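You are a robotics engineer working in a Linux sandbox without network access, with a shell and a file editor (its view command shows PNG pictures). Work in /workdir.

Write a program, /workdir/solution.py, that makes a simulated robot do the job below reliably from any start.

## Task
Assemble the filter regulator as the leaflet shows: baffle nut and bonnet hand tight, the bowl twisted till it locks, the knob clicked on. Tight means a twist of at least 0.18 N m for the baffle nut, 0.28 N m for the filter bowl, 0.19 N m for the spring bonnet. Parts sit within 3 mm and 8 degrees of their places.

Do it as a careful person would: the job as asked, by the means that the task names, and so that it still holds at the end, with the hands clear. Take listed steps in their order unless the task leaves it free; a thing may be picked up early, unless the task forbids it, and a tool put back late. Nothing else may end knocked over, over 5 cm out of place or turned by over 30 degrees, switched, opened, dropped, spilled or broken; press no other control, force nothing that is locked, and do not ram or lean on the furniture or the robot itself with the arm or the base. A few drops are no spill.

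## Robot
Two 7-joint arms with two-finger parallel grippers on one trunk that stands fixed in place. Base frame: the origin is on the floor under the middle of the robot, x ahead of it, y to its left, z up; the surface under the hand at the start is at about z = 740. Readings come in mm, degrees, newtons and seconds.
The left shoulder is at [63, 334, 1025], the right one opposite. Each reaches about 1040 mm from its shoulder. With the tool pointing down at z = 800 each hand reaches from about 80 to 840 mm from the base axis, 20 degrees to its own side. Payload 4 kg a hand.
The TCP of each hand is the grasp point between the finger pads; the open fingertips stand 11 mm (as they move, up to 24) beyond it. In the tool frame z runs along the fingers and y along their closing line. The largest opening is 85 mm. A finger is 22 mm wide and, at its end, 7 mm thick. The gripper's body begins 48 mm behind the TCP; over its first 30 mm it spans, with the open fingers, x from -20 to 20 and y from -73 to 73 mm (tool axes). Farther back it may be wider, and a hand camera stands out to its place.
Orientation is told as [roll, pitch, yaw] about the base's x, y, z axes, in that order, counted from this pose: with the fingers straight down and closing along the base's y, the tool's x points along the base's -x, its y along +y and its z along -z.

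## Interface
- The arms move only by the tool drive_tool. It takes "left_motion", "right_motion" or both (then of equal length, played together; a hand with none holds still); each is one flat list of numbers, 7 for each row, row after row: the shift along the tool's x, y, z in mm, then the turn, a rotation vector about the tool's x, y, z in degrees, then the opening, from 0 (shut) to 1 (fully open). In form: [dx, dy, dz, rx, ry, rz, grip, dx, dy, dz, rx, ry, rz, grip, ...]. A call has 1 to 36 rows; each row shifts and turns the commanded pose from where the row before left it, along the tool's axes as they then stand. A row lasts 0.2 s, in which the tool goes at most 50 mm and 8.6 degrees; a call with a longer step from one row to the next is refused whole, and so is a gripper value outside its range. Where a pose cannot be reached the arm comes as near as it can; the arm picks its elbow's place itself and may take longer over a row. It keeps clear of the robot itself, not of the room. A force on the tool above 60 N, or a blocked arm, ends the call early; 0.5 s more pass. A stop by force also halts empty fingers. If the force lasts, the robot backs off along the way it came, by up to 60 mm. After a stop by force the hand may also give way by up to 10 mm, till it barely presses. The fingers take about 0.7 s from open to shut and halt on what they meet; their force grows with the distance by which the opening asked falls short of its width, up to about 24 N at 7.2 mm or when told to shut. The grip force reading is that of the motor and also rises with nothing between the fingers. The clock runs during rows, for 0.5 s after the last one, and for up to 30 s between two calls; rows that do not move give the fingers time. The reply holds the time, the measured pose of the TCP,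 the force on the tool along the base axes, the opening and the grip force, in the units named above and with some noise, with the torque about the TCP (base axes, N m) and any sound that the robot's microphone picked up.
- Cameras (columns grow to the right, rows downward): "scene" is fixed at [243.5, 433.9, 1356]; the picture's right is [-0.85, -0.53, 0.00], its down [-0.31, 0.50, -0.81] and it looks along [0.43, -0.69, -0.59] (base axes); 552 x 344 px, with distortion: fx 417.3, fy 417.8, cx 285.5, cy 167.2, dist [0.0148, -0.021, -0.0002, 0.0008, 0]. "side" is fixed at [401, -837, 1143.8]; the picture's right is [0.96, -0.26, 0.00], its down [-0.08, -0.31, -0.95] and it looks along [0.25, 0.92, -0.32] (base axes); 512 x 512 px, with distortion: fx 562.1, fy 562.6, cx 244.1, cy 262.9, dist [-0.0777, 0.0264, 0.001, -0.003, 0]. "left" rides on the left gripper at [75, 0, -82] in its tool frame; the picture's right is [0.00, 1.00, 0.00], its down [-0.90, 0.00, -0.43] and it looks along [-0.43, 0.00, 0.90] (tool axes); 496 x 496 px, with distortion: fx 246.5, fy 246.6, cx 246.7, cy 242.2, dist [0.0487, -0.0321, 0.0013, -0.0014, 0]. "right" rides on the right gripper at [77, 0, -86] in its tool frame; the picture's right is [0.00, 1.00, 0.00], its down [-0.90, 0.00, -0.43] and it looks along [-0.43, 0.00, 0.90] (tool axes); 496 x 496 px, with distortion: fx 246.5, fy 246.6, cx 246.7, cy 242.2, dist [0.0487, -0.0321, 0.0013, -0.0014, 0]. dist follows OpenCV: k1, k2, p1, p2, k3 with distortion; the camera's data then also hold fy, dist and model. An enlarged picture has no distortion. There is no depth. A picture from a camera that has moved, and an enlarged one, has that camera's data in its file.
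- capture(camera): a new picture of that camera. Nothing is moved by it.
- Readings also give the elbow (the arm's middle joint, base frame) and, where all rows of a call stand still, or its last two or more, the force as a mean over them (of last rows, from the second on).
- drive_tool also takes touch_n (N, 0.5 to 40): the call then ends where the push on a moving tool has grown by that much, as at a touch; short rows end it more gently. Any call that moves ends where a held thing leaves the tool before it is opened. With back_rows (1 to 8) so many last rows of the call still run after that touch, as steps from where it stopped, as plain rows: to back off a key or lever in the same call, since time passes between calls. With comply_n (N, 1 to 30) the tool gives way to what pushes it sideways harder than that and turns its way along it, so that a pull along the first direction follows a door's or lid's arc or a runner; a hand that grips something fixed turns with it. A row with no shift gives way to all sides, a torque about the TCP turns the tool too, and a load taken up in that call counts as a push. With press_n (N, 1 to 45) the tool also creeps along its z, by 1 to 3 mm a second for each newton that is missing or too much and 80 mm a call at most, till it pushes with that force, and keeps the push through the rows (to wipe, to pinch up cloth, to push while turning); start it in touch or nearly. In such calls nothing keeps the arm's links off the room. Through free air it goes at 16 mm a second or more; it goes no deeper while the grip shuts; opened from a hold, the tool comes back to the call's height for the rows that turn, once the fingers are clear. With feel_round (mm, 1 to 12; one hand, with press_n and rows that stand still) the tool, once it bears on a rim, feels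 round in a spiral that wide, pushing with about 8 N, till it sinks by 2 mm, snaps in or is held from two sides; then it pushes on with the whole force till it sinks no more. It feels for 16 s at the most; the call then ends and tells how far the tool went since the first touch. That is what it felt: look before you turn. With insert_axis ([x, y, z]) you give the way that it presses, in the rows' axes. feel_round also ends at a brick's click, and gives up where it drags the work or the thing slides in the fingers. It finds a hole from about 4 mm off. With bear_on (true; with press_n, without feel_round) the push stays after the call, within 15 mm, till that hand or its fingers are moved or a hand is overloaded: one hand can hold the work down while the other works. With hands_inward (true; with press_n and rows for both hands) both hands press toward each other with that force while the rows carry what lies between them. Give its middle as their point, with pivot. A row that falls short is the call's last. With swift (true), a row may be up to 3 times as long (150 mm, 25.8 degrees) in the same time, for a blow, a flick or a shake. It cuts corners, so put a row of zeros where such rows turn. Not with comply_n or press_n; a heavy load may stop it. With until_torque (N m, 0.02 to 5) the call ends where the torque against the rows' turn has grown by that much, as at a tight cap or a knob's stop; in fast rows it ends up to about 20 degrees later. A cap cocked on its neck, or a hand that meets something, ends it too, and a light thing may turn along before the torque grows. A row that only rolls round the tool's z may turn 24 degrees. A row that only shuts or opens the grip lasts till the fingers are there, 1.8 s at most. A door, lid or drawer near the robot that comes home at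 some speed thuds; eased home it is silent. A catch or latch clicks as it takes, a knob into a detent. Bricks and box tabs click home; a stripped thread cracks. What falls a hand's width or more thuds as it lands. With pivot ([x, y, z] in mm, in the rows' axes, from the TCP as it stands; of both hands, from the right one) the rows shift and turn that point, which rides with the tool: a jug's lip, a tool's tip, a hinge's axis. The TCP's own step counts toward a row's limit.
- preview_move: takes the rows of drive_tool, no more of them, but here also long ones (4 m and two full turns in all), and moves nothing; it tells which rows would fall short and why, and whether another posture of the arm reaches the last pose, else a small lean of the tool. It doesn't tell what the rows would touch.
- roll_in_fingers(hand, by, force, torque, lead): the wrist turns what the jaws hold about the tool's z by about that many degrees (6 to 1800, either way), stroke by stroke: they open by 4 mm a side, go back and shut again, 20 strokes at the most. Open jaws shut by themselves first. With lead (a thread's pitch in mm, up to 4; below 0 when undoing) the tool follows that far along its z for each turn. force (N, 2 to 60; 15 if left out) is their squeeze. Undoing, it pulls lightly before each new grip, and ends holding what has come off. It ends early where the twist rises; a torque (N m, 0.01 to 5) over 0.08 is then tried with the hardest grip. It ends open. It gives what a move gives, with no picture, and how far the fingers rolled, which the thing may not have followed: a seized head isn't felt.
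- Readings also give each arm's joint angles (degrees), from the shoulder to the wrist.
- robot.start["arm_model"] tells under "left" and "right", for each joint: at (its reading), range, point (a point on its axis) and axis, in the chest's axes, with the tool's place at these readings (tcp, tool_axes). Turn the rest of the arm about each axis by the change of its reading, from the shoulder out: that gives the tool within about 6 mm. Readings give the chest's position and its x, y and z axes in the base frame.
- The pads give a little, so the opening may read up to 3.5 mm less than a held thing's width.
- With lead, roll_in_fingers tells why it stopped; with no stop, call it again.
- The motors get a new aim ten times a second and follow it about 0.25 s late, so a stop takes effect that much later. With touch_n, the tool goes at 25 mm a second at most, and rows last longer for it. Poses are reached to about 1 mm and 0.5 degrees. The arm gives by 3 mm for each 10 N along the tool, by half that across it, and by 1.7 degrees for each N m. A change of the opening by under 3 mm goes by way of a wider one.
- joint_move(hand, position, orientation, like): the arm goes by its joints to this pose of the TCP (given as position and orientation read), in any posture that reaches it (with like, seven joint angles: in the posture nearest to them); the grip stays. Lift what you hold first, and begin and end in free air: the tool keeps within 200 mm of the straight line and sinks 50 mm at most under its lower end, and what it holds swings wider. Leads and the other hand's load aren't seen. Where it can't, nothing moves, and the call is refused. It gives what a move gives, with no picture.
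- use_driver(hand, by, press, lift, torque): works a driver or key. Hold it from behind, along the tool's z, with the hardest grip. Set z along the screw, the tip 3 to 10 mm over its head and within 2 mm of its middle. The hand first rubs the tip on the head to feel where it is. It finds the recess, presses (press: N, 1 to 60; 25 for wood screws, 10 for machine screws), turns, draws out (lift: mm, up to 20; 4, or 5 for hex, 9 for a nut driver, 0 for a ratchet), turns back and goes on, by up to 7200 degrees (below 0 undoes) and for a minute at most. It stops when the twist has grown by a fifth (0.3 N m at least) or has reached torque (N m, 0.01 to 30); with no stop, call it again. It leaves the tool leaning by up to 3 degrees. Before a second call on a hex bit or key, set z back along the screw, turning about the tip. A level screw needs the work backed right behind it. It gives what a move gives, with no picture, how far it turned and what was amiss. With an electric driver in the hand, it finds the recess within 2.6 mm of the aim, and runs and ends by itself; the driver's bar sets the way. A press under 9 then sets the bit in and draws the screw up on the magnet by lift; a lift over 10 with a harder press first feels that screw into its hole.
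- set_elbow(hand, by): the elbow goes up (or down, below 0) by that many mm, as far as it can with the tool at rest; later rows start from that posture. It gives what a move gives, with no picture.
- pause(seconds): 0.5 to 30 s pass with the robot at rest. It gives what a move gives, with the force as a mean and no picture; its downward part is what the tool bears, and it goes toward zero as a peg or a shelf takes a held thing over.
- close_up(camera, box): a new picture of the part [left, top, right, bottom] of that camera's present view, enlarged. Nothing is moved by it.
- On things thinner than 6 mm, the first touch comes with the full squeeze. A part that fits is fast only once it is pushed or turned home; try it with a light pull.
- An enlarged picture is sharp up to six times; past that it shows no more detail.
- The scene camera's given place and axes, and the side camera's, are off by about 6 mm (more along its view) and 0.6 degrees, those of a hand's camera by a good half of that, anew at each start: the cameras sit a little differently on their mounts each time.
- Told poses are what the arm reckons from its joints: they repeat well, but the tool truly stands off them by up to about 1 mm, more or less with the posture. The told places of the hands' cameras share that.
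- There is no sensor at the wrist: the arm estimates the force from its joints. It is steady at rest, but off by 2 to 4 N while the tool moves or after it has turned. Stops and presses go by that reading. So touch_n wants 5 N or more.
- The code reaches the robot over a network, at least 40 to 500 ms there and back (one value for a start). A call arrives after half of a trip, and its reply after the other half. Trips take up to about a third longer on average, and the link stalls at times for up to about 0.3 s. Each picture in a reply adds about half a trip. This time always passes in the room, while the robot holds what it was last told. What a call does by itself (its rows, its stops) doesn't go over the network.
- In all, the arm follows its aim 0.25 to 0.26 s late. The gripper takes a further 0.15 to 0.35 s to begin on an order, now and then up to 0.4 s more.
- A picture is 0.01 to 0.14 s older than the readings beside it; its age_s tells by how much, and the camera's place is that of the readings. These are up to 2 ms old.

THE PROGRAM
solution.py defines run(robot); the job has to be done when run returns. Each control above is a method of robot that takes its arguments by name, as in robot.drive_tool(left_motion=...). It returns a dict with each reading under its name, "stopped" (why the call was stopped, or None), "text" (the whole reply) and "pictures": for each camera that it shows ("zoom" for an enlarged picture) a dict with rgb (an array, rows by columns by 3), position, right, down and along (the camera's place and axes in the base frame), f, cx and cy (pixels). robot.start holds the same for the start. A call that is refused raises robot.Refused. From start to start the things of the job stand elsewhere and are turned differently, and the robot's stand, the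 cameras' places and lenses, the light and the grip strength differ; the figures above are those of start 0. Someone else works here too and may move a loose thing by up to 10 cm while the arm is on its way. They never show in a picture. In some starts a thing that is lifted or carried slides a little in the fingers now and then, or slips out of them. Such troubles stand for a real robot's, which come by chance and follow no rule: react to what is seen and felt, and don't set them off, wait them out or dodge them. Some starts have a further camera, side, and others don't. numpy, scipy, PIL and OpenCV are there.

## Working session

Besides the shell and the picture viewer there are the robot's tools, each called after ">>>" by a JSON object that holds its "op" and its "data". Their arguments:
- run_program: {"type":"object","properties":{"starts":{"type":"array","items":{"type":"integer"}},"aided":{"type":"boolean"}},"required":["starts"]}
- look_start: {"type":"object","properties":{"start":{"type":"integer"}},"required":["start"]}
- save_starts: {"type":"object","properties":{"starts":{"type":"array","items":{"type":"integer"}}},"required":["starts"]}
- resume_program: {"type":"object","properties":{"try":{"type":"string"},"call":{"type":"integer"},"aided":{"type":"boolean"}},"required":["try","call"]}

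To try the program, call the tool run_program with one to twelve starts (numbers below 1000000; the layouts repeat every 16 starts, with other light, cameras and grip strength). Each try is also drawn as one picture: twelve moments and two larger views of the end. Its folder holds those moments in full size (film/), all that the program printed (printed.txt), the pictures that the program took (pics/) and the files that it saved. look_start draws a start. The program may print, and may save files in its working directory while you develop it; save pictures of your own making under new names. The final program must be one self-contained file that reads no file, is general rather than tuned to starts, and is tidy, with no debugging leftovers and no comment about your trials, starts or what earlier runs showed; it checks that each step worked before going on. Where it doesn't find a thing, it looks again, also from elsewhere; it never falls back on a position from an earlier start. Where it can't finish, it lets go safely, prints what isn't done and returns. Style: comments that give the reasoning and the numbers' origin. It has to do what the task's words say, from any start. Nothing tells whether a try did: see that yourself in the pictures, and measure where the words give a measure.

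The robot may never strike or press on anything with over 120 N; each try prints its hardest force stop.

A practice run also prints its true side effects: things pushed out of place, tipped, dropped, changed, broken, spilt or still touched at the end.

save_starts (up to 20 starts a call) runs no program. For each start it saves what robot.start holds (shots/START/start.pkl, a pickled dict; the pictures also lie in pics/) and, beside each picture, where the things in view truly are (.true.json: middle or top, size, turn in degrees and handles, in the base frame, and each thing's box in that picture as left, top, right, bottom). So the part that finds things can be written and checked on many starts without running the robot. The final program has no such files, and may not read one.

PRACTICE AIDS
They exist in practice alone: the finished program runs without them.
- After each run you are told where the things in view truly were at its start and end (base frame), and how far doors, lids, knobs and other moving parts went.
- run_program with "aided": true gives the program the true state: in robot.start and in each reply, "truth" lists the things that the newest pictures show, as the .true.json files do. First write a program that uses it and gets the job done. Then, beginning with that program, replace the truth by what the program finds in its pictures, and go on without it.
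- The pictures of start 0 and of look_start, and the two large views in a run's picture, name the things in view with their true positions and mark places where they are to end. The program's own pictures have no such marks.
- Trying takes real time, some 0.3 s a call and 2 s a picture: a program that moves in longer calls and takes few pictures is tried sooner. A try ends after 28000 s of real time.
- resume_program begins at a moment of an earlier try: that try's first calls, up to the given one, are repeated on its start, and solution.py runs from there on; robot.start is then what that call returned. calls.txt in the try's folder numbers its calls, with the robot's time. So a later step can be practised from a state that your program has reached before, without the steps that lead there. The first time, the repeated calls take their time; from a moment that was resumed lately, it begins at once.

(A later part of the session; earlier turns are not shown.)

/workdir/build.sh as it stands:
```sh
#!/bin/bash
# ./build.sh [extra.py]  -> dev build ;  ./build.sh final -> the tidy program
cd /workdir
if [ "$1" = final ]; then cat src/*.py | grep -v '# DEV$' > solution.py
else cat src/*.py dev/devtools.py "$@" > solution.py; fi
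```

```bash
cd /workdir; ls runs | tail -5; grep -n "wind_by_skirt" src/7_job.py; awk '/roll_in/{n++} n>=2' runs/043_start143/calls.log | cut -c1-150 | sed -n 1,85p
```

```text
039_start133
040_start133
041_start133
042_start143
043_start143
324:    def wind_by_skirt(self, hand):
365:            twist = self.wind_by_skirt(worker) if part is BONNET else self.wind(worker, part)
452 1003.9 roll_in_fingers hand: right by: 540 force: 20 lead: 2.0 torque: 0.27 [549.1 -117.7 822.4] yaw 142.9 j -77 j3 -24 F [6.6 -4.1 2.8] T 0.01 w 
453 1005.1  right: 2 [549.1 -117.7 822.5] yaw 142.9 j -77 j3 -24 F [6.9 -3.9 2.7] T 0.01 w 44.5 
454 1007.6  right: 7 [549.4 -117.7 821.9] yaw -107.0 j 9 j3 -64 F [6.3 -4.6 0.7] T 0.07 w 44.5 
455 1009.2  right: 4 [549.9 -118.3 823.7] yaw -89.9 j 25 j3 -66 F [5.5 -3.9 0.9] T 0.05 w 44.5 
457 1014.1  right: 19 [550.3 -118.4 823.6] yaw 138.0 j -92 j3 -40 F [4.6 -4.9 2.3] T 0.06 w 44.5 
458 1015.7  right: 2 [550.3 -118.3 823.7] yaw 138.0 j -92 j3 -40 F [4.8 -5.1 2.8] T 0.05 w 62.3 
459 1017.6  right: 6 touch_n: 8 [549.6 -118.6 800.1] yaw 138.1 j -93 j3 -39 F [0.9 0.3 -0.6] T 0.08 w 62.3 
460 1018.8  right: 2 [549.8 -118.4 800.4] yaw 131.7 j -98 j3 -37 F [1.2 2.4 -0.4] T 0.08 w 62.3 
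461 1019.9  right: 2 [549.7 -118.3 800.1] yaw 129.8 j -100 j3 -36 F [0.6 1.8 -1.2] T 0.08 w 62.3 
462 1021.0  right: 2 [549.8 -117.9 800.0] yaw 127.5 j -102 j3 -36 F [1.3 1.2 -1.0] T 0.0 w 62.3 
463 1022.2  right: 2 [549.8 -118.3 799.6] yaw 125.3 j -104 j3 -36 F [0.4 2.3 -2.2] T 0.09 w 62.3 
464 1023.3  right: 2 [549.7 -118.2 799.5] yaw 122.9 j -106 j3 -35 F [1.2 1.2 -1.7] T 0.02 w 62.3 
465 1024.5  right: 2 [549.8 -118.3 800.4] yaw 120.5 j -108 j3 -35 F [0.9 1.5 -1.5] T 0.06 w 62.3 
466 1025.7  right: 2 [549.7 -118.3 800.4] yaw 118.5 j -110 j3 -34 F [1.0 1.2 -1.9] T -0.02 w 62.3 
467 1026.8  right: 2 [549.7 -118.4 800.1] yaw 116.3 j -111 j3 -34 F [1.8 1.7 -1.7] T -0.02 w 62.3 
468 1028.0  right: 2 [549.6 -118.5 800.2] yaw 113.9 j -113 j3 -33 F [0.5 1.1 -1.7] T 0.0 w 62.3 
469 1029.3  right: 3 [549.8 -117.9 800.0] yaw 137.7 j -94 j3 -39 F [1.0 2.2 -1.3] T 0.02 w 62.3 
470 1030.5  right: 2 [549.7 -118.0 799.7] yaw 131.8 j -98 j3 -38 F [0.8 0.1 0.0] T -0.02 w 62.3 
471 1032.8  right: 2 [549.9 -117.9 799.9] yaw 131.8 j -98 j3 -38 F [1.0 0.6 -0.1] T -0.06 w 50.5 g 22 
472 1033.9  right: 2 [549.8 -117.9 799.9] yaw 129.4 j -100 j3 -37 F [1.1 0.6 -0.4] T 0.16 w 50.5 g 21 
   # twist 0.1
473 1035.0  right: 2 [549.6 -117.9 799.9] yaw 126.5 j -103 j3 -36 F [1.4 0.1 -1.4] T 0.38 w 50.5 g 21 
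   # twist 0.33
474 1036.2  right: 2 [549.5 -117.9 799.9] yaw 123.5 j -105 j3 -35 F [1.3 0.4 -1.4] T 0.3 w 50.5 g 22 
   # twist 0.27
475 1037.3  right: 2 [549.6 -118.2 799.9] yaw 120.3 j -108 j3 -34 F [1.2 0.9 -1.2] T 0.32 w 50.5 g 22 
   # twist 0.3
476 1038.5  right: 2 [549.7 -118.5 799.5] yaw 117.0 j -110 j3 -33 F [-0.7 -1.7 -0.6] T 0.26 w 50.5 g 22 
   # twist 0.26
477 1039.6  right: 2 [549.6 -118.3 799.5] yaw 114.2 j -113 j3 -32 F [1.1 -1.0 -1.0] T 0.06 w 50.2 g 20 
   # twist 0.07
478 1041.2  right: 2 [549.6 -118.2 799.5] yaw 113.7 j -113 j3 -32 F [1.0 1.8 -2.1] T 0.05 w 58.1 
480 1043.1  right: 4 [550.0 -117.8 823.6] yaw 113.7 j -113 j3 -34 F [0.4 1.6 -2.3] T -0.05 w 58.1 
481 1044.6  right: 2 [550.0 -117.8 823.5] yaw 113.7 j -113 j3 -34 F [0.3 1.5 -2.2] T -0.04 w 41.0 
482 1049.8  right: 22 [550.0 -118.1 823.0] yaw -89.9 j 25 j3 -67 F [-1.0 2.1 -2.7] T -0.06 w 41.0 
483 1065.5 roll_in_fingers hand: right by: 540 force: 20 lead: 2.0 torque: 0.27 [550.0 -117.8 823.1] yaw -134.5 j -14 j3 -56 F [1.1 1.9 -0.6] T -0.04 
484 1066.6  right: 2 [550.0 -117.8 823.1] yaw -134.5 j -14 j3 -56 F [1.4 1.9 -0.6] T 0.0 w 44.5 
485 1068.2  right: 3 [550.0 -117.8 823.4] yaw -94.9 j 17 j3 -75 F [0.5 1.7 -1.6] T 0.08 w 44.5 
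486 1069.3  right: 2 [550.1 -117.7 822.7] yaw -90.1 j 21 j3 -75 F [0.1 2.1 -0.9] T 0.09 w 44.5 
488 1074.3  right: 19 [549.9 -117.9 823.5] yaw 137.8 j -101 j3 -53 F [1.2 0.6 -1.0] T 0.04 w 44.5 
489 1075.8  right: 2 [549.9 -117.5 823.6] yaw 137.9 j -101 j3 -53 F [1.6 0.3 -0.9] T 0.05 w 62.3 
490 1077.8  right: 6 touch_n: 8 [549.2 -117.1 799.5] yaw 137.9 j -102 j3 -52 F [0.0 0.3 1.4] T -0.02 w 62.3 
491 1078.9  right: 2 [549.5 -117.4 799.9] yaw 132.3 j -106 j3 -50 F [-0.8 0.2 0.5] T -0.03 w 62.3 
492 1080.0  right: 2 [549.4 -117.3 799.9] yaw 129.7 j -108 j3 -49 F [-0.5 1.2 0.7] T -0.02 w 62.3 
493 1081.2  right: 2 [549.3 -117.4 799.7] yaw 127.4 j -110 j3 -49 F [-0.8 -0.1 0.2] T -0.05 w 62.3 
494 1082.3  right: 2 [549.3 -117.4 799.8] yaw 125.4 j -113 j3 -50 F [-1.2 0.2 -0.1] T -0.06 w 62.3 
495 1083.6  right: 2 [549.3 -117.5 799.7] yaw 123.0 j -115 j3 -49 F [-0.4 1.4 -1.1] T -0.03 w 62.3 
496 1084.8  right: 2 [549.1 -117.7 799.5] yaw 120.7 j -117 j3 -48 F [-0.7 1.2 -0.9] T -0.07 w 62.3 
497 1085.9  right: 2 [549.5 -117.1 799.4] yaw 118.3 j -119 j3 -48 F [-1.0 -0.8 -0.5] T -0.15 w 62.3 
498 1087.1  right: 2 [549.5 -117.2 799.6] yaw 116.4 j -121 j3 -47 F [-0.9 -0.6 -0.5] T -0.11 w 62.3 
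499 1088.2  right: 2 [549.5 -117.3 799.5] yaw 114.0 j -123 j3 -47 F [-1.1 0.6 -0.6] T 0.01 w 62.3 
500 1089.6  right: 3 [549.4 -117.1 799.8] yaw 138.2 j -101 j3 -52 F [-0.4 -0.1 -0.5] T 0.01 w 62.3 
501 1090.7  right: 2 [549.7 -117.2 800.0] yaw 132.0 j -107 j3 -50 F [0.5 1.2 -0.4] T -0.1 w 62.3 
502 1092.8  right: 2 [549.4 -117.4 800.0] yaw 132.0 j -106 j3 -50 F [0.5 0.6 -0.8] T -0.09 w 50.2 g 22 
503 1094.0  right: 2 [548.5 -117.4 799.9] yaw 129.7 j -108 j3 -50 F [-0.6 -0.4 -0.5] T 0.49 w 50.2 g 22 
   # twist 0.53
504 1095.1  right: 2 [548.7 -117.6 799.9] yaw 129.0 j -109 j3 -49 F [-2.3 -1.0 -0.1] T 0.4 w 50.2 g 22 
   # twist 0.44
505 1096.5  right: 2 [549.9 -117.5 799.8] yaw 128.0 j -110 j3 -49 F [0.0 0.8 -0.1] T -0.11 w 58.5 
507 1098.4  right: 4 [549.7 -117.9 822.9] yaw 128.0 j -109 j3 -51 F [-0.2 0.9 -1.6] T -0.16 w 58.5 
508 1100.0  right: 2 [549.6 -117.9 822.7] yaw 128.0 j -109 j3 -51 F [-0.3 0.8 -1.2] T -0.1 w 41.4 
509 1101.8  right: 5 [549.4 -117.7 862.0] yaw 128.0 j -107 j3 -52 F [-0.8 2.0 -0.3] T -0.18 w 41.4 
510 1108.9  right: 32 [549.9 -120.7 861.7] yaw 0.1 j 109 j3 -90 F [-6.5 5.7 -2.8] T -0.12 w 51.7 
   # fit 7 head [549.4, -78.1, 0.1] d [-0.4, 0.1, -0.0] yaw -90.2 q 0.38 | true-fit [0.6, 1.1, -0.1] -91.0
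   # fit 8 spring bonnet [547.7, -118.0, 41.2] d [-1.5, 0.0, -0.0] q 0.17 | true-fit [1.3, 1.0, -5.2]
   # fit 9 spring bonnet [549.0, -118.0, 36.3] d [-0.3, 0.1, 0.0] q 0.45 | true-fit [0.0, 1.0, -0.3]
   # inspect [-0.0, 0.16, 35.46]
512 1112.0  right: 2 [549.2 -121.0 862.0] yaw 0.0 j 109 j3 -90 F [-6.4 5.3 -3.3] T -0.08 w 72.6 
513 1113.6  right: 4 [549.5 -120.6 899.4] yaw 0.0 j 110 j3 -91 F [-6.9 5.3 -1.7] T -0.07 w 72.6 
514 1115.2  left: 2 [549.9 -16.7 765.3] yaw 89.8 j 79 j3 -50 F [-0.2 0.5 -1.3] T -0.04 w 76.0 
515 1117.1  left: 6 [550.5 29.3 811.0] yaw 89.8 j 80 j3 -53 F [0.2 0.4 -1.5] T -0.17 w 76.0 
516 1119.2  left: 7 [550.6 28.6 899.4] yaw 89.8 j 75 j3 -57 F [-0.2 0.1 -1.7] T -0.27 w 76.0 
517 1123.8  left: 17 [629.6 170.0 1029.5] yaw -0.1 j 145 j3 -56 F [2.8 4.7 0.1] T 0.02 w 84.7 
518 1126.5  right: 8 [630.1 -170.1 1029.6] yaw 0.0 j 136 j3 -85 F [-7.1 5.1 -3.3] T -0.19 w 85.1 
   # fit 10 setting knob [786.8, -89.0, -0.0] d [-0.1, 0.0, -0.0] q 0.55 | true-fit [-0.8, 1.0, 0.0]
   # fit 11 head [549.9, -78.1, 0.1] d [0.5, 0.0, -0.0] yaw -90.7 q 0.71 | true-fit [0.1, 0.1, -0.1] -91.0
   # site [549.92, -78.08, 740.13] -90.74 []
   # shift setting knob right lean 15 gap 8.0
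523 1134.1  left: 11 [439.6 419.9 1018.3] yaw 0.0 j 164 j3 -74 F [3.2 4.8 0.6] T 0.1 w 84.7 
524 1137.0  right: 8 [784.3 -89.2 899.7] yaw 0.3 j 144 j3 -75 F [-6.6 6.5 -1.4] T -0.34 w 44.8 
525 1142.0  right: 21 touch_n: 14 [783.8 -88.6 802.4] yaw 0.3 j 137 j3 -73 F [0.6 0.1 0.9] T 0.04 w 44.8 
   # fit 12 setting knob [786.7, -88.1, 0.0] d [-0.1, 0.9, 0.0] q 0.86 | true-fit [-0.7, 0.1, -0.0]
527 1143.7  right: 2 [783.7 -87.4 802.6] yaw 0.3 j 137 j3 -73 F [0.1 0.0 0.6] T -0.05 w 44.8 
528 1146.0  right: 8 touch_n: 8 [783.7 -87.7 770.3] yaw 0.3 j 136 j3 -72 F [0.4 -1.7 -1.5] T 0.2 w 44.8 
529 1147.8  right: 2 [783.7 -87.5 770.6] yaw 0.3 j 136 j3 -72 F [0.4 -1.5 -1.0] T 0.1 w 32.3 g 22 
```

```bash
cd /workdir; cp -r src dev/src_044; ./build.sh; python3 -c "import solution"; df -h /workdir | tail -1
```

```text
/dev/vda        252G  4.7G   77G   6% /
```

>>> {"op": "run_program", "data": {"starts": [144,145,146,147,148,149,150,151,152,153,154,155]}}

```text
start 144: the program ran to its end; ended at 1110 s after 541 calls; force stops 0; side effects: none; picture: runs/044_start144/film.png
truly, at the start (base frame, mm): regulator head middle [708.0, -195.0, 783.0], turned 72.0 degrees; swirl ring middle [558.0, -44.0, 746.0], turned -140.0 degrees; filter element middle [725.0, 16.0, 756.0], turned -125.0 degrees; valve poppet middle [644.0, -80.0, 749.0], turned 94.0 degrees; diaphragm middle [602.0, -181.0, 748.0], turned -178.0 degrees; range spring middle [502.0, -199.0, 756.0], turned -37.0 degrees; baffle nut middle [603.0, 73.0, 745.0], turned -170.0 degrees; filter bowl middle [518.0, 105.0, 781.0], turned -92.0 degrees; spring bonnet middle [713.0, -335.0, 765.0], turned -100.0 degrees; setting knob middle [589.0, -251.0, 751.0], turned 164.0 degrees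; coil spring middle [538.0, 250.0, 747.0], turned 120.0 degrees; cylinder cap middle [614.0, 216.0, 744.0], turned -55.0 degrees; coil spring middle [542.0, 300.0, 747.0], turned 50.0 degrees; cylinder cap middle [610.0, 288.0, 744.0], turned -90.0 degrees; cylinder cap middle [692.0, 216.0, 744.0], turned 15.0 degrees; coil spring middle [538.0, 350.0, 747.0], turned -20.0 degrees
truly, at the end (base frame, mm): regulator head middle [661.0, 30.0, 783.0], turned -100.0 degrees; swirl ring middle [669.0, 69.0, 782.0], turned -146.0 degrees; filter element middle [668.0, 69.0, 801.0], turned -105.0 degrees; valve poppet middle [655.0, -10.0, 767.0], turned 118.0 degrees; diaphragm middle [655.0, -10.0, 784.0], turned 132.0 degrees; range spring middle [655.0, -10.0, 796.0], turned -42.0 degrees; baffle nut middle [668.0, 69.0, 822.0], turned 163.0 degrees; filter bowl middle [668.0, 69.0, 817.0], turned 178.0 degrees; spring bonnet middle [655.0, -10.0, 802.0], turned 80.0 degrees; setting knob middle [655.0, -10.0, 827.0], turned 164.0 degrees; coil spring middle [542.0, 400.0, 747.0], turned -90.0 degrees; thin piston middle [542.0, 460.0, 750.0], turned -90.0 degrees; coil spring middle [538.0, 350.0, 747.0], turned -20.0 degrees; coil spring middle [542.0, 300.0, 747.0], turned 50.0 degrees; switching valve middle [545.0, -598.0, 773.0], turned -90.0 degrees; coil spring middle [538.0, 250.0, 747.0], turned 120.0 degrees
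The baffle nut is tight: 0.51 N m measured, 0.18 asked.
The filter bowl is tight: 0.58 N m measured, 0.28 asked.
Looking again: the range spring is not where it was.
The spring bonnet is tight: 0.39 N m measured, 0.19 asked.
The filter regulator is assembled.

start 145: the program ran to its end; ended at 1071 s after 512 calls; force stops 0; side effects: none; picture: runs/044_start145/film.png
truly, at the start (base frame, mm): regulator head middle [657.0, 36.0, 783.0], turned -21.0 degrees; swirl ring middle [504.0, -64.0, 746.0], turned 33.0 degrees; filter element middle [701.0, 228.0, 756.0], turned -69.0 degrees; valve poppet middle [611.0, -50.0, 749.0], turned 146.0 degrees; diaphragm middle [725.0, -212.0, 748.0], turned 7.0 degrees; range spring middle [614.0, -88.0, 756.0], turned -46.0 degrees; baffle nut middle [516.0, 47.0, 745.0], turned -130.0 degrees; filter bowl middle [562.0, 235.0, 781.0], turned 126.0 degrees; spring bonnet middle [712.0, -86.0, 765.0], turned 149.0 degrees; setting knob middle [636.0, -247.0, 751.0], turned 136.0 degrees; coil spring middle [538.0, 350.0, 747.0], turned 120.0 degrees; cylinder cap middle [614.0, 316.0, 744.0], turned -55.0 degrees; coil spring middle [542.0, 400.0, 747.0], turned 50.0 degrees; switching valve middle [545.0, -498.0, 773.0], turned -90.0 degrees; switching valve middle [633.0, -498.0, 773.0], turned -90.0 degrees; cylinder cap middle [610.0, 388.0, 744.0], turned -90.0 degrees
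truly, at the end (base frame, mm): regulator head middle [610.0, 83.0, 783.0], turned -109.0 degrees; swirl ring middle [624.0, 122.0, 782.0], turned 36.0 degrees; filter element middle [623.0, 121.0, 801.0], turned -69.0 degrees; valve poppet middle [597.0, 46.0, 767.0], turned -164.0 degrees; diaphragm middle [598.0, 45.0, 784.0], turned 27.0 degrees; range spring middle [597.0, 46.0, 796.0], turned -26.0 degrees; baffle nut middle [624.0, 121.0, 822.0], turned -156.0 degrees; filter bowl middle [624.0, 121.0, 817.0], turned 35.0 degrees; spring bonnet middle [597.0, 46.0, 802.0], turned -32.0 degrees; setting knob middle [597.0, 46.0, 827.0], turned 136.0 degrees; coil spring middle [538.0, 450.0, 747.0], turned -20.0 degrees; coil spring middle [542.0, 400.0, 747.0], turned 50.0 degrees; switching valve middle [545.0, -498.0, 773.0], turned -90.0 degrees; coil spring middle [538.0, 350.0, 747.0], turned 120.0 degrees; coil spring middle [542.0, 500.0, 747.0], turned -90.0 degrees; switching valve middle [545.0, -562.0, 773.0], turned -90.0 degrees
The baffle nut is tight: 0.40 N m measured, 0.18 asked.
The filter bowl is tight: 0.76 N m measured, 0.28 asked.
The spring bonnet is tight: 0.55 N m measured, 0.19 asked.
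The filter regulator is assembled.

start 146: the program ran to its end; ended at 1121 s after 565 calls; force stops 0; side effects: none; picture: runs/044_start146/film.png
truly, at the start (base frame, mm): regulator head middle [606.0, 0.0, 783.0], turned -37.0 degrees; swirl ring middle [531.0, 192.0, 746.0], turned 70.0 degrees; filter element middle [522.0, 127.0, 756.0], turned -79.0 degrees; valve poppet middle [754.0, 154.0, 749.0], turned -89.0 degrees; diaphragm middle [753.0, -152.0, 748.0], turned 104.0 degrees; range spring middle [701.0, -134.0, 756.0], turned 104.0 degrees; baffle nut middle [648.0, 140.0, 745.0], turned -123.0 degrees; filter bowl middle [617.0, 222.0, 781.0], turned 172.0 degrees; spring bonnet middle [630.0, -196.0, 765.0], turned -52.0 degrees; setting knob middle [757.0, 62.0, 751.0], turned -133.0 degrees; switching valve middle [545.0, -448.0, 773.0], turned -90.0 degrees; switching valve middle [633.0, -448.0, 773.0], turned -90.0 degrees; switching valve middle [545.0, -512.0, 773.0], turned -90.0 degrees; switching valve middle [633.0, -512.0, 773.0], turned -90.0 degrees; coil spring middle [538.0, 400.0, 747.0], turned 120.0 degrees; blanking plate middle [730.0, -480.0, 749.0], turned -90.0 degrees
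truly, at the end (base frame, mm): regulator head middle [564.0, -1.0, 783.0], turned -90.0 degrees; swirl ring middle [564.0, 39.0, 782.0], turned 74.0 degrees; filter element middle [564.0, 39.0, 801.0], turned -79.0 degrees; valve poppet middle [564.0, -40.0, 767.0], turned -46.0 degrees; diaphragm middle [564.0, -40.0, 784.0], turned 63.0 degrees; range spring middle [564.0, -40.0, 796.0], turned 64.0 degrees; baffle nut middle [564.0, 39.0, 822.0], turned -138.0 degrees; filter bowl middle [564.0, 39.0, 817.0], turned 82.0 degrees; spring bonnet middle [564.0, -41.0, 802.0], turned 127.0 degrees; setting knob middle [564.0, -41.0, 827.0], turned -133.0 degrees; switching valve middle [545.0, -448.0, 773.0], turned -90.0 degrees; coil spring middle [538.0, 400.0, 747.0], turned 120.0 degrees; coil spring middle [542.0, 450.0, 747.0], turned 50.0 degrees; switching valve middle [545.0, -512.0, 773.0], turned -90.0 degrees; coil spring middle [538.0, 500.0, 747.0], turned -20.0 degrees; coil spring middle [542.0, 550.0, 747.0], turned -90.0 degrees
The baffle nut is tight: 0.40 N m measured, 0.18 asked.
The filter bowl is tight: 0.62 N m measured, 0.28 asked.
The spring bonnet is tight: 0.45 N m measured, 0.19 asked.
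The filter regulator is assembled.

start 147: the program ran to its end; ended at 1725 s after 673 calls; force stops 1, the hardest at 60 N; side effects: none; picture: runs/044_start147/film.png
truly, at the start (base frame, mm): regulator head middle [687.0, -7.0, 783.0], turned -64.0 degrees; swirl ring middle [579.0, 71.0, 746.0], turned 40.0 degrees; filter element middle [586.0, -47.0, 756.0], turned 31.0 degrees; valve poppet middle [527.0, -79.0, 749.0], turned -175.0 degrees; diaphragm middle [668.0, 130.0, 748.0], turned 103.0 degrees; range spring middle [779.0, -262.0, 756.0], turned 159.0 degrees; baffle nut middle [792.0, -104.0, 745.0], turned -121.0 degrees; filter bowl middle [650.0, 246.0, 781.0], turned 172.0 degrees; spring bonnet middle [568.0, -178.0, 765.0], turned -63.0 degrees; setting knob middle [654.0, -228.0, 751.0], turned -111.0 degrees; switching valve middle [595.0, -498.0, 773.0], turned -90.0 degrees; coil spring middle [588.0, 350.0, 747.0], turned 120.0 degrees; cylinder cap middle [664.0, 316.0, 744.0], turned -55.0 degrees; coil spring middle [592.0, 400.0, 747.0], turned 50.0 degrees; switching valve middle [683.0, -498.0, 773.0], turned -90.0 degrees; switching valve middle [595.0, -562.0, 773.0], turned -90.0 degrees
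truly, at the end (base frame, mm): regulator head middle [561.0, -86.0, 783.0], turned -85.0 degrees; swirl ring middle [557.0, -46.0, 782.0], turned 41.0 degrees; filter element middle [557.0, -46.0, 801.0], turned 35.0 degrees; valve poppet middle [564.0, -125.0, 767.0], turned 141.0 degrees; diaphragm middle [564.0, -125.0, 784.0], turned 47.0 degrees; range spring middle [564.0, -124.0, 796.0], turned 123.0 degrees; baffle nut middle [558.0, -46.0, 822.0], turned -144.0 degrees; filter bowl middle [558.0, -46.0, 817.0], turned 86.0 degrees; spring bonnet middle [564.0, -125.0, 802.0], turned 121.0 degrees; setting knob middle [564.0, -125.0, 827.0], turned -96.0 degrees; coil spring middle [588.0, 450.0, 747.0], turned -20.0 degrees; coil spring middle [592.0, 400.0, 747.0], turned 50.0 degrees; switching valve middle [595.0, -498.0, 773.0], turned -90.0 degrees; coil spring middle [588.0, 350.0, 747.0], turned 120.0 degrees; coil spring middle [592.0, 500.0, 747.0], turned -90.0 degrees; switching valve middle [595.0, -562.0, 773.0], turned -90.0 degrees
The baffle nut is tight: 0.46 N m measured, 0.18 asked.
The filter bowl is tight: 0.77 N m measured, 0.28 asked.
The spring bonnet is tight: 0.77 N m measured, 0.19 asked.
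Looking again: the right hand fell short of its aim.
While backing off, the right hand fell short of its aim.
Looking again: stopped in row 11 (right hand): the force on the tool passed its limit at 60 N (the readings are from after the stop); the commanded pose is now the measured one.
The filter regulator is assembled.

start 148: the program ran to its end; ended at 1234 s after 600 calls; force stops 0; side effects: none; picture: runs/044_start148/film.png
truly, at the start (base frame, mm): regulator head middle [694.0, -67.0, 783.0], turned 19.0 degrees; swirl ring middle [662.0, 34.0, 746.0], turned 80.0 degrees; filter element middle [593.0, 38.0, 756.0], turned 142.0 degrees; valve poppet middle [759.0, 62.0, 749.0], turned -177.0 degrees; diaphragm middle [668.0, -251.0, 748.0], turned -140.0 degrees; range spring middle [580.0, 103.0, 756.0], turned 164.0 degrees; baffle nut middle [561.0, 153.0, 745.0], turned -180.0 degrees; filter bowl middle [678.0, 139.0, 781.0], turned 3.0 degrees; spring bonnet middle [570.0, -171.0, 765.0], turned -88.0 degrees; setting knob middle [734.0, -159.0, 751.0], turned 94.0 degrees; coil spring middle [588.0, 300.0, 747.0], turned 120.0 degrees; cylinder cap middle [664.0, 266.0, 744.0], turned -55.0 degrees; coil spring middle [592.0, 350.0, 747.0], turned 50.0 degrees
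truly, at the end (base frame, mm): regulator head middle [559.0, -29.0, 783.0], turned 79.0 degrees; swirl ring middle [551.0, -69.0, 782.0], turned 76.0 degrees; filter element middle [552.0, -69.0, 801.0], turned 140.0 degrees; valve poppet middle [567.0, 10.0, 767.0], turned -147.0 degrees; diaphragm middle [566.0, 10.0, 784.0], turned 170.0 degrees; range spring middle [566.0, 9.0, 796.0], turned -166.0 degrees; baffle nut middle [551.0, -69.0, 822.0], turned -178.0 degrees; filter bowl middle [551.0, -69.0, 817.0], turned -87.0 degrees; spring bonnet middle [566.0, 10.0, 802.0], turned 92.0 degrees; setting knob middle [566.0, 10.0, 827.0], turned 94.0 degrees; coil spring middle [588.0, 400.0, 747.0], turned -20.0 degrees; coil spring middle [592.0, 450.0, 747.0], turned -90.0 degrees; coil spring middle [592.0, 350.0, 747.0], turned 50.0 degrees; thin piston middle [592.0, 510.0, 750.0], turned -90.0 degrees; coil spring middle [588.0, 300.0, 747.0], turned 120.0 degrees; switching valve middle [595.0, -548.0, 773.0], turned -90.0 degrees
Looking again: the head slipped out of the fingers.
The baffle nut is tight: 0.37 N m measured, 0.18 asked.
The filter bowl is tight: 0.89 N m measured, 0.28 asked.
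The spring bonnet is tight: 0.43 N m measured, 0.19 asked.
The filter regulator is assembled.

start 149: the program ran to its end; ended at 1293 s after 601 calls; force stops 0; side effects: none; picture: runs/044_start149/film.png
truly, at the start (base frame, mm): regulator head middle [657.0, 8.0, 783.0], turned -87.0 degrees; swirl ring middle [609.0, 138.0, 746.0], turned 47.0 degrees; filter element middle [622.0, 254.0, 756.0], turned -154.0 degrees; valve poppet middle [759.0, 91.0, 749.0], turned 70.0 degrees; diaphragm middle [547.0, 43.0, 748.0], turned -104.0 degrees; range spring middle [514.0, -133.0, 756.0], turned -36.0 degrees; baffle nut middle [725.0, 265.0, 745.0], turned -46.0 degrees; filter bowl middle [531.0, 174.0, 781.0], turned -157.0 degrees; spring bonnet middle [665.0, -175.0, 765.0], turned 7.0 degrees; setting knob middle [538.0, -25.0, 751.0], turned -17.0 degrees; coil spring middle [538.0, 400.0, 747.0], turned 120.0 degrees; cylinder cap middle [614.0, 366.0, 744.0], turned -55.0 degrees; coil spring middle [542.0, 450.0, 747.0], turned 50.0 degrees; cylinder cap middle [610.0, 438.0, 744.0], turned -90.0 degrees; cylinder cap middle [692.0, 366.0, 744.0], turned 15.0 degrees; coil spring middle [538.0, 500.0, 747.0], turned -20.0 degrees
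truly, at the end (base frame, mm): regulator head middle [656.0, 8.0, 783.0], turned -88.0 degrees; swirl ring middle [655.0, 48.0, 782.0], turned 44.0 degrees; filter element middle [654.0, 48.0, 801.0], turned -153.0 degrees; valve poppet middle [657.0, -32.0, 767.0], turned 33.0 degrees; diaphragm middle [657.0, -31.0, 784.0], turned -135.0 degrees; range spring middle [656.0, -31.0, 796.0], turned -44.0 degrees; baffle nut middle [654.0, 48.0, 822.0], turned -72.0 degrees; filter bowl middle [654.0, 48.0, 817.0], turned 112.0 degrees; spring bonnet middle [657.0, -32.0, 802.0], turned -129.0 degrees; setting knob middle [657.0, -32.0, 827.0], turned -17.0 degrees; switching valve middle [545.0, -448.0, 773.0], turned -90.0 degrees; coil spring middle [538.0, 400.0, 747.0], turned 120.0 degrees; coil spring middle [542.0, 450.0, 747.0], turned 50.0 degrees; switching valve middle [545.0, -512.0, 773.0], turned -90.0 degrees; coil spring middle [538.0, 500.0, 747.0], turned -20.0 degrees; cylinder cap middle [610.0, 438.0, 744.0], turned -90.0 degrees
Looking again: the spring bonnet is not where it was.
The baffle nut is tight: 0.36 N m measured, 0.18 asked.
The filter bowl is tight: 0.60 N m measured, 0.28 asked.
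Looking again: the range spring slipped out of the fingers.
Looking again: the range spring does not show in its place on the head.
The spring bonnet is tight: 0.42 N m measured, 0.19 asked.
The filter regulator is assembled.

start 150: the program ran to its end; ended at 1102 s after 540 calls; force stops 0; side effects: none; picture: runs/044_start150/film.png
truly, at the start (base frame, mm): regulator head middle [699.0, -23.0, 783.0], turned 74.0 degrees; swirl ring middle [513.0, 72.0, 746.0], turned -125.0 degrees; filter element middle [682.0, -207.0, 756.0], turned -5.0 degrees; valve poppet middle [764.0, -183.0, 749.0], turned -142.0 degrees; diaphragm middle [589.0, 25.0, 748.0], turned 172.0 degrees; range spring middle [561.0, -40.0, 756.0], turned -17.0 degrees; baffle nut middle [707.0, 152.0, 745.0], turned -163.0 degrees; filter bowl middle [555.0, 221.0, 781.0], turned 51.0 degrees; spring bonnet middle [493.0, -100.0, 765.0], turned 104.0 degrees; setting knob middle [604.0, -225.0, 751.0], turned 114.0 degrees; switching valve middle [545.0, -498.0, 773.0], turned -90.0 degrees; coil spring middle [538.0, 350.0, 747.0], turned 120.0 degrees; switching valve middle [633.0, -498.0, 773.0], turned -90.0 degrees; cylinder cap middle [614.0, 316.0, 744.0], turned -55.0 degrees; coil spring middle [542.0, 400.0, 747.0], turned 50.0 degrees; cylinder cap middle [610.0, 388.0, 744.0], turned -90.0 degrees
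truly, at the end (base frame, mm): regulator head middle [654.0, -40.0, 783.0], turned -91.0 degrees; swirl ring middle [655.0, 0.0, 782.0], turned -111.0 degrees; filter element middle [654.0, 0.0, 801.0], turned -6.0 degrees; valve poppet middle [653.0, -80.0, 767.0], turned 168.0 degrees; diaphragm middle [654.0, -79.0, 784.0], turned 122.0 degrees; range spring middle [653.0, -80.0, 796.0], turned -57.0 degrees; baffle nut middle [654.0, 0.0, 822.0], turned 168.0 degrees; filter bowl middle [654.0, 0.0, 817.0], turned -39.0 degrees; spring bonnet middle [653.0, -80.0, 802.0], turned -77.0 degrees; setting knob middle [653.0, -80.0, 827.0], turned 114.0 degrees; coil spring middle [538.0, 450.0, 747.0], turned -20.0 degrees; coil spring middle [542.0, 400.0, 747.0], turned 50.0 degrees; switching valve middle [545.0, -498.0, 773.0], turned -90.0 degrees; coil spring middle [538.0, 350.0, 747.0], turned 120.0 degrees; coil spring middle [542.0, 500.0, 747.0], turned -90.0 degrees; switching valve middle [545.0, -562.0, 773.0], turned -90.0 degrees
The baffle nut is tight: 0.44 N m measured, 0.18 asked.
The filter bowl is tight: 0.53 N m measured, 0.28 asked.
The spring bonnet is tight: 0.35 N m measured, 0.19 asked.
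The filter regulator is assembled.

start 151: the program ran to its end; ended at 1260 s after 592 calls; force stops 0; side effects: none; picture: runs/044_start151/film.png
truly, at the start (base frame, mm): regulator head middle [722.0, -91.0, 783.0], turned 73.0 degrees; swirl ring middle [608.0, -279.0, 746.0], turned 86.0 degrees; filter element middle [661.0, 136.0, 756.0], turned 122.0 degrees; valve poppet middle [754.0, 29.0, 749.0], turned -89.0 degrees; diaphragm middle [576.0, 161.0, 748.0], turned -11.0 degrees; range spring middle [763.0, 71.0, 756.0], turned -36.0 degrees; baffle nut middle [687.0, 50.0, 745.0], turned -144.0 degrees; filter bowl middle [572.0, -23.0, 781.0], turned -46.0 degrees; spring bonnet middle [463.0, -149.0, 765.0], turned -61.0 degrees; setting knob middle [666.0, -260.0, 751.0], turned 29.0 degrees; coil spring middle [538.0, 300.0, 747.0], turned 120.0 degrees; coil spring middle [542.0, 350.0, 747.0], turned 50.0 degrees; cylinder cap middle [614.0, 266.0, 744.0], turned -55.0 degrees; cylinder cap middle [610.0, 338.0, 744.0], turned -90.0 degrees; coil spring middle [538.0, 400.0, 747.0], turned -20.0 degrees; coil spring middle [542.0, 450.0, 747.0], turned -90.0 degrees
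truly, at the end (base frame, mm): regulator head middle [498.0, 28.0, 783.0], turned 89.0 degrees; swirl ring middle [497.0, -12.0, 782.0], turned 74.0 degrees; filter element middle [497.0, -13.0, 801.0], turned 121.0 degrees; valve poppet middle [498.0, 68.0, 767.0], turned -44.0 degrees; diaphragm middle [498.0, 68.0, 784.0], turned 29.0 degrees; range spring middle [498.0, 68.0, 796.0], turned -3.0 degrees; baffle nut middle [497.0, -12.0, 822.0], turned -166.0 degrees; filter bowl middle [497.0, -12.0, 817.0], turned -136.0 degrees; spring bonnet middle [498.0, 68.0, 802.0], turned 121.0 degrees; setting knob middle [498.0, 68.0, 827.0], turned 35.0 degrees; coil spring middle [538.0, 400.0, 747.0], turned -20.0 degrees; coil spring middle [542.0, 450.0, 747.0], turned -90.0 degrees; coil spring middle [542.0, 350.0, 747.0], turned 50.0 degrees; thin piston middle [542.0, 510.0, 750.0], turned -90.0 degrees; switching valve middle [545.0, -548.0, 773.0], turned -90.0 degrees; coil spring middle [538.0, 300.0, 747.0], turned 120.0 degrees
The baffle nut is tight: 0.39 N m measured, 0.18 asked.
The filter bowl is tight: 0.48 N m measured, 0.28 asked.
The spring bonnet is tight: 0.33 N m measured, 0.19 asked.
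Looking again: the right hand fell short of its aim.
While backing off, the right hand fell short of its aim.
The filter regulator is assembled.

start 152: the program ran to its end; ended at 1085 s after 530 calls; force stops 0; side effects: none; picture: runs/044_start152/film.png
truly, at the start (base frame, mm): regulator head middle [690.0, 90.0, 783.0], turned -162.0 degrees; swirl ring middle [749.0, 194.0, 746.0], turned -111.0 degrees; filter element middle [566.0, -33.0, 756.0], turned 8.0 degrees; valve poppet middle [555.0, 74.0, 749.0], turned 64.0 degrees; diaphragm middle [625.0, -25.0, 748.0], turned 177.0 degrees; range spring middle [552.0, 158.0, 756.0], turned -57.0 degrees; baffle nut middle [727.0, 253.0, 745.0], turned 94.0 degrees; filter bowl middle [632.0, 242.0, 781.0], turned -170.0 degrees; spring bonnet middle [589.0, -226.0, 765.0], turned 75.0 degrees; setting knob middle [727.0, -172.0, 751.0], turned 49.0 degrees; coil spring middle [588.0, 350.0, 747.0], turned 120.0 degrees; switching valve middle [595.0, -498.0, 773.0], turned -90.0 degrees; coil spring middle [592.0, 400.0, 747.0], turned 50.0 degrees; cylinder cap middle [664.0, 316.0, 744.0], turned -55.0 degrees; switching valve middle [683.0, -498.0, 773.0], turned -90.0 degrees
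truly, at the end (base frame, mm): regulator head middle [610.0, 101.0, 783.0], turned -90.0 degrees; swirl ring middle [609.0, 140.0, 782.0], turned -107.0 degrees; filter element middle [610.0, 141.0, 801.0], turned 8.0 degrees; valve poppet middle [609.0, 61.0, 767.0], turned 115.0 degrees; diaphragm middle [609.0, 61.0, 784.0], turned 136.0 degrees; range spring middle [610.0, 61.0, 796.0], turned -38.0 degrees; baffle nut middle [610.0, 141.0, 822.0], turned 69.0 degrees; filter bowl middle [610.0, 141.0, 817.0], turned 100.0 degrees; spring bonnet middle [610.0, 61.0, 802.0], turned -105.0 degrees; setting knob middle [610.0, 61.0, 827.0], turned 46.0 degrees; coil spring middle [588.0, 450.0, 747.0], turned -20.0 degrees; coil spring middle [592.0, 400.0, 747.0], turned 50.0 degrees; switching valve middle [595.0, -498.0, 773.0], turned -90.0 degrees; coil spring middle [588.0, 350.0, 747.0], turned 120.0 degrees; coil spring middle [592.0, 500.0, 747.0], turned -90.0 degrees; switching valve middle [595.0, -562.0, 773.0], turned -90.0 degrees
The baffle nut is tight: 0.27 N m measured, 0.18 asked.
The filter bowl is tight: 0.59 N m measured, 0.28 asked.
The spring bonnet is tight: 0.80 N m measured, 0.19 asked.
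The filter regulator is assembled.

start 153: the program ran to its end; ended at 1053 s after 558 calls; force stops 0; side effects: none; picture: runs/044_start153/film.png
truly, at the start (base frame, mm): regulator head middle [729.0, -105.0, 783.0], turned -101.0 degrees; swirl ring middle [623.0, -152.0, 746.0], turned 37.0 degrees; filter element middle [574.0, -86.0, 756.0], turned 123.0 degrees; valve poppet middle [602.0, 106.0, 749.0], turned 146.0 degrees; diaphragm middle [548.0, -9.0, 748.0], turned 147.0 degrees; range spring middle [686.0, 55.0, 756.0], turned -129.0 degrees; baffle nut middle [550.0, 68.0, 745.0], turned 72.0 degrees; filter bowl middle [532.0, -186.0, 781.0], turned -19.0 degrees; spring bonnet middle [568.0, -323.0, 765.0], turned 96.0 degrees; setting knob middle [691.0, -279.0, 751.0], turned -131.0 degrees; coil spring middle [538.0, 250.0, 747.0], turned 120.0 degrees; cylinder cap middle [614.0, 216.0, 744.0], turned -55.0 degrees; coil spring middle [542.0, 300.0, 747.0], turned 50.0 degrees; cylinder cap middle [610.0, 288.0, 744.0], turned -90.0 degrees; coil spring middle [538.0, 350.0, 747.0], turned -20.0 degrees; cylinder cap middle [692.0, 216.0, 744.0], turned 15.0 degrees
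truly, at the end (base frame, mm): regulator head middle [652.0, -19.0, 783.0], turned 108.0 degrees; swirl ring middle [665.0, -58.0, 782.0], turned 37.0 degrees; filter element middle [664.0, -56.0, 801.0], turned 121.0 degrees; valve poppet middle [639.0, 18.0, 767.0], turned 121.0 degrees; diaphragm middle [639.0, 19.0, 784.0], turned 126.0 degrees; range spring middle [640.0, 19.0, 796.0], turned -150.0 degrees; baffle nut middle [665.0, -57.0, 822.0], turned 39.0 degrees; filter bowl middle [665.0, -57.0, 817.0], turned -109.0 degrees; spring bonnet middle [639.0, 19.0, 802.0], turned -84.0 degrees; setting knob middle [639.0, 19.0, 827.0], turned -131.0 degrees; coil spring middle [542.0, 400.0, 747.0], turned -90.0 degrees; thin piston middle [542.0, 460.0, 750.0], turned -90.0 degrees; coil spring middle [538.0, 350.0, 747.0], turned -20.0 degrees; coil spring middle [542.0, 300.0, 747.0], turned 50.0 degrees; switching valve middle [545.0, -598.0, 773.0], turned -90.0 degrees; coil spring middle [538.0, 250.0, 747.0], turned 120.0 degrees
Looking again: the swirl ring is not where it was.
The baffle nut is tight: 0.43 N m measured, 0.18 asked.
The filter bowl is tight: 0.54 N m measured, 0.28 asked.
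The spring bonnet is tight: 0.27 N m measured, 0.19 asked.
The filter regulator is assembled.

start 154: the program ran to its end; ended at 1049 s after 534 calls; force stops 0; side effects: none; picture: runs/044_start154/film.png
truly, at the start (base frame, mm): regulator head middle [729.0, 34.0, 783.0], turned -79.0 degrees; swirl ring middle [638.0, 288.0, 746.0], turned -13.0 degrees; filter element middle [572.0, 100.0, 756.0], turned -159.0 degrees; valve poppet middle [629.0, 131.0, 749.0], turned 124.0 degrees; diaphragm middle [615.0, -48.0, 748.0], turned -52.0 degrees; range spring middle [675.0, -211.0, 756.0], turned 24.0 degrees; baffle nut middle [511.0, 71.0, 745.0], turned 134.0 degrees; filter bowl middle [710.0, 231.0, 781.0], turned -75.0 degrees; spring bonnet middle [695.0, -145.0, 765.0], turned -90.0 degrees; setting knob middle [544.0, -75.0, 751.0], turned 63.0 degrees; coil spring middle [538.0, 400.0, 747.0], turned 120.0 degrees; cylinder cap middle [614.0, 366.0, 744.0], turned -55.0 degrees; switching valve middle [545.0, -448.0, 773.0], turned -90.0 degrees; coil spring middle [542.0, 450.0, 747.0], turned 50.0 degrees
truly, at the end (base frame, mm): regulator head middle [514.0, -59.0, 783.0], turned -89.0 degrees; swirl ring middle [513.0, -19.0, 782.0], turned -12.0 degrees; filter element middle [515.0, -19.0, 801.0], turned -159.0 degrees; valve poppet middle [514.0, -98.0, 767.0], turned 160.0 degrees; diaphragm middle [515.0, -98.0, 784.0], turned -112.0 degrees; range spring middle [515.0, -98.0, 796.0], turned -16.0 degrees; baffle nut middle [514.0, -19.0, 822.0], turned 78.0 degrees; filter bowl middle [514.0, -19.0, 817.0], turned -165.0 degrees; spring bonnet middle [514.0, -99.0, 802.0], turned 90.0 degrees;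 setting knob middle [514.0, -99.0, 827.0], turned 62.0 degrees; switching valve middle [545.0, -448.0, 773.0], turned -90.0 degrees; coil spring middle [538.0, 400.0, 747.0], turned 120.0 degrees; coil spring middle [542.0, 450.0, 747.0], turned 50.0 degrees; switching valve middle [545.0, -512.0, 773.0], turned -90.0 degrees; coil spring middle [538.0, 500.0, 747.0], turned -20.0 degrees; coil spring middle [542.0, 550.0, 747.0], turned -90.0 degrees
The baffle nut is tight: 0.30 N m measured, 0.18 asked.
The filter bowl is tight: 0.54 N m measured, 0.28 asked.
The spring bonnet is tight: 0.66 N m measured, 0.19 asked.
The filter regulator is assembled.

start 155: the program ran to its end; ended at 1279 s after 586 calls; force stops 0; side effects: none; picture: runs/044_start155/film.png
truly, at the start (base frame, mm): regulator head middle [707.0, 32.0, 783.0], turned -119.0 degrees; swirl ring middle [738.0, 180.0, 746.0], turned 73.0 degrees; filter element middle [567.0, 228.0, 756.0], turned -153.0 degrees; valve poppet middle [758.0, -109.0, 749.0], turned -143.0 degrees; diaphragm middle [558.0, 7.0, 748.0], turned -156.0 degrees; range spring middle [569.0, 76.0, 756.0], turned -155.0 degrees; baffle nut middle [655.0, 210.0, 745.0], turned 54.0 degrees; filter bowl middle [590.0, -157.0, 781.0], turned -58.0 degrees; spring bonnet middle [631.0, -246.0, 765.0], turned 130.0 degrees; setting knob middle [742.0, -164.0, 751.0], turned 77.0 degrees; coil spring middle [588.0, 350.0, 747.0], turned 120.0 degrees; switching valve middle [595.0, -498.0, 773.0], turned -90.0 degrees; coil spring middle [592.0, 400.0, 747.0], turned 50.0 degrees; cylinder cap middle [664.0, 316.0, 744.0], turned -55.0 degrees; switching valve middle [683.0, -498.0, 773.0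], turned -90.0 degrees
truly, at the end (base frame, mm): regulator head middle [640.0, 38.0, 783.0], turned -81.0 degrees; swirl ring middle [633.0, 77.0, 782.0], turned 71.0 degrees; filter element middle [633.0, 77.0, 801.0], turned -153.0 degrees; valve poppet middle [647.0, -2.0, 767.0], turned -173.0 degrees; diaphragm middle [647.0, -2.0, 784.0], turned -106.0 degrees; range spring middle [646.0, -1.0, 796.0], turned -155.0 degrees; baffle nut middle [634.0, 77.0, 822.0], turned 33.0 degrees; filter bowl middle [634.0, 77.0, 817.0], turned -149.0 degrees; spring bonnet middle [647.0, -2.0, 802.0], turned -51.0 degrees; setting knob middle [647.0, -2.0, 827.0], turned 77.0 degrees; coil spring middle [588.0, 450.0, 747.0], turned -20.0 degrees; coil spring middle [592.0, 400.0, 747.0], turned 50.0 degrees; switching valve middle [595.0, -498.0, 773.0], turned -90.0 degrees; coil spring middle [588.0, 350.0, 747.0], turned 120.0 degrees; coil spring middle [592.0, 500.0, 747.0], turned -90.0 degrees; switching valve middle [595.0, -562.0, 773.0], turned -90.0 degrees
The baffle nut is tight: 0.36 N m measured, 0.18 asked.
The filter bowl is tight: 0.65 N m measured, 0.28 asked.
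The spring bonnet is tight: 0.55 N m measured, 0.19 asked.
The filter regulator is assembled.
```

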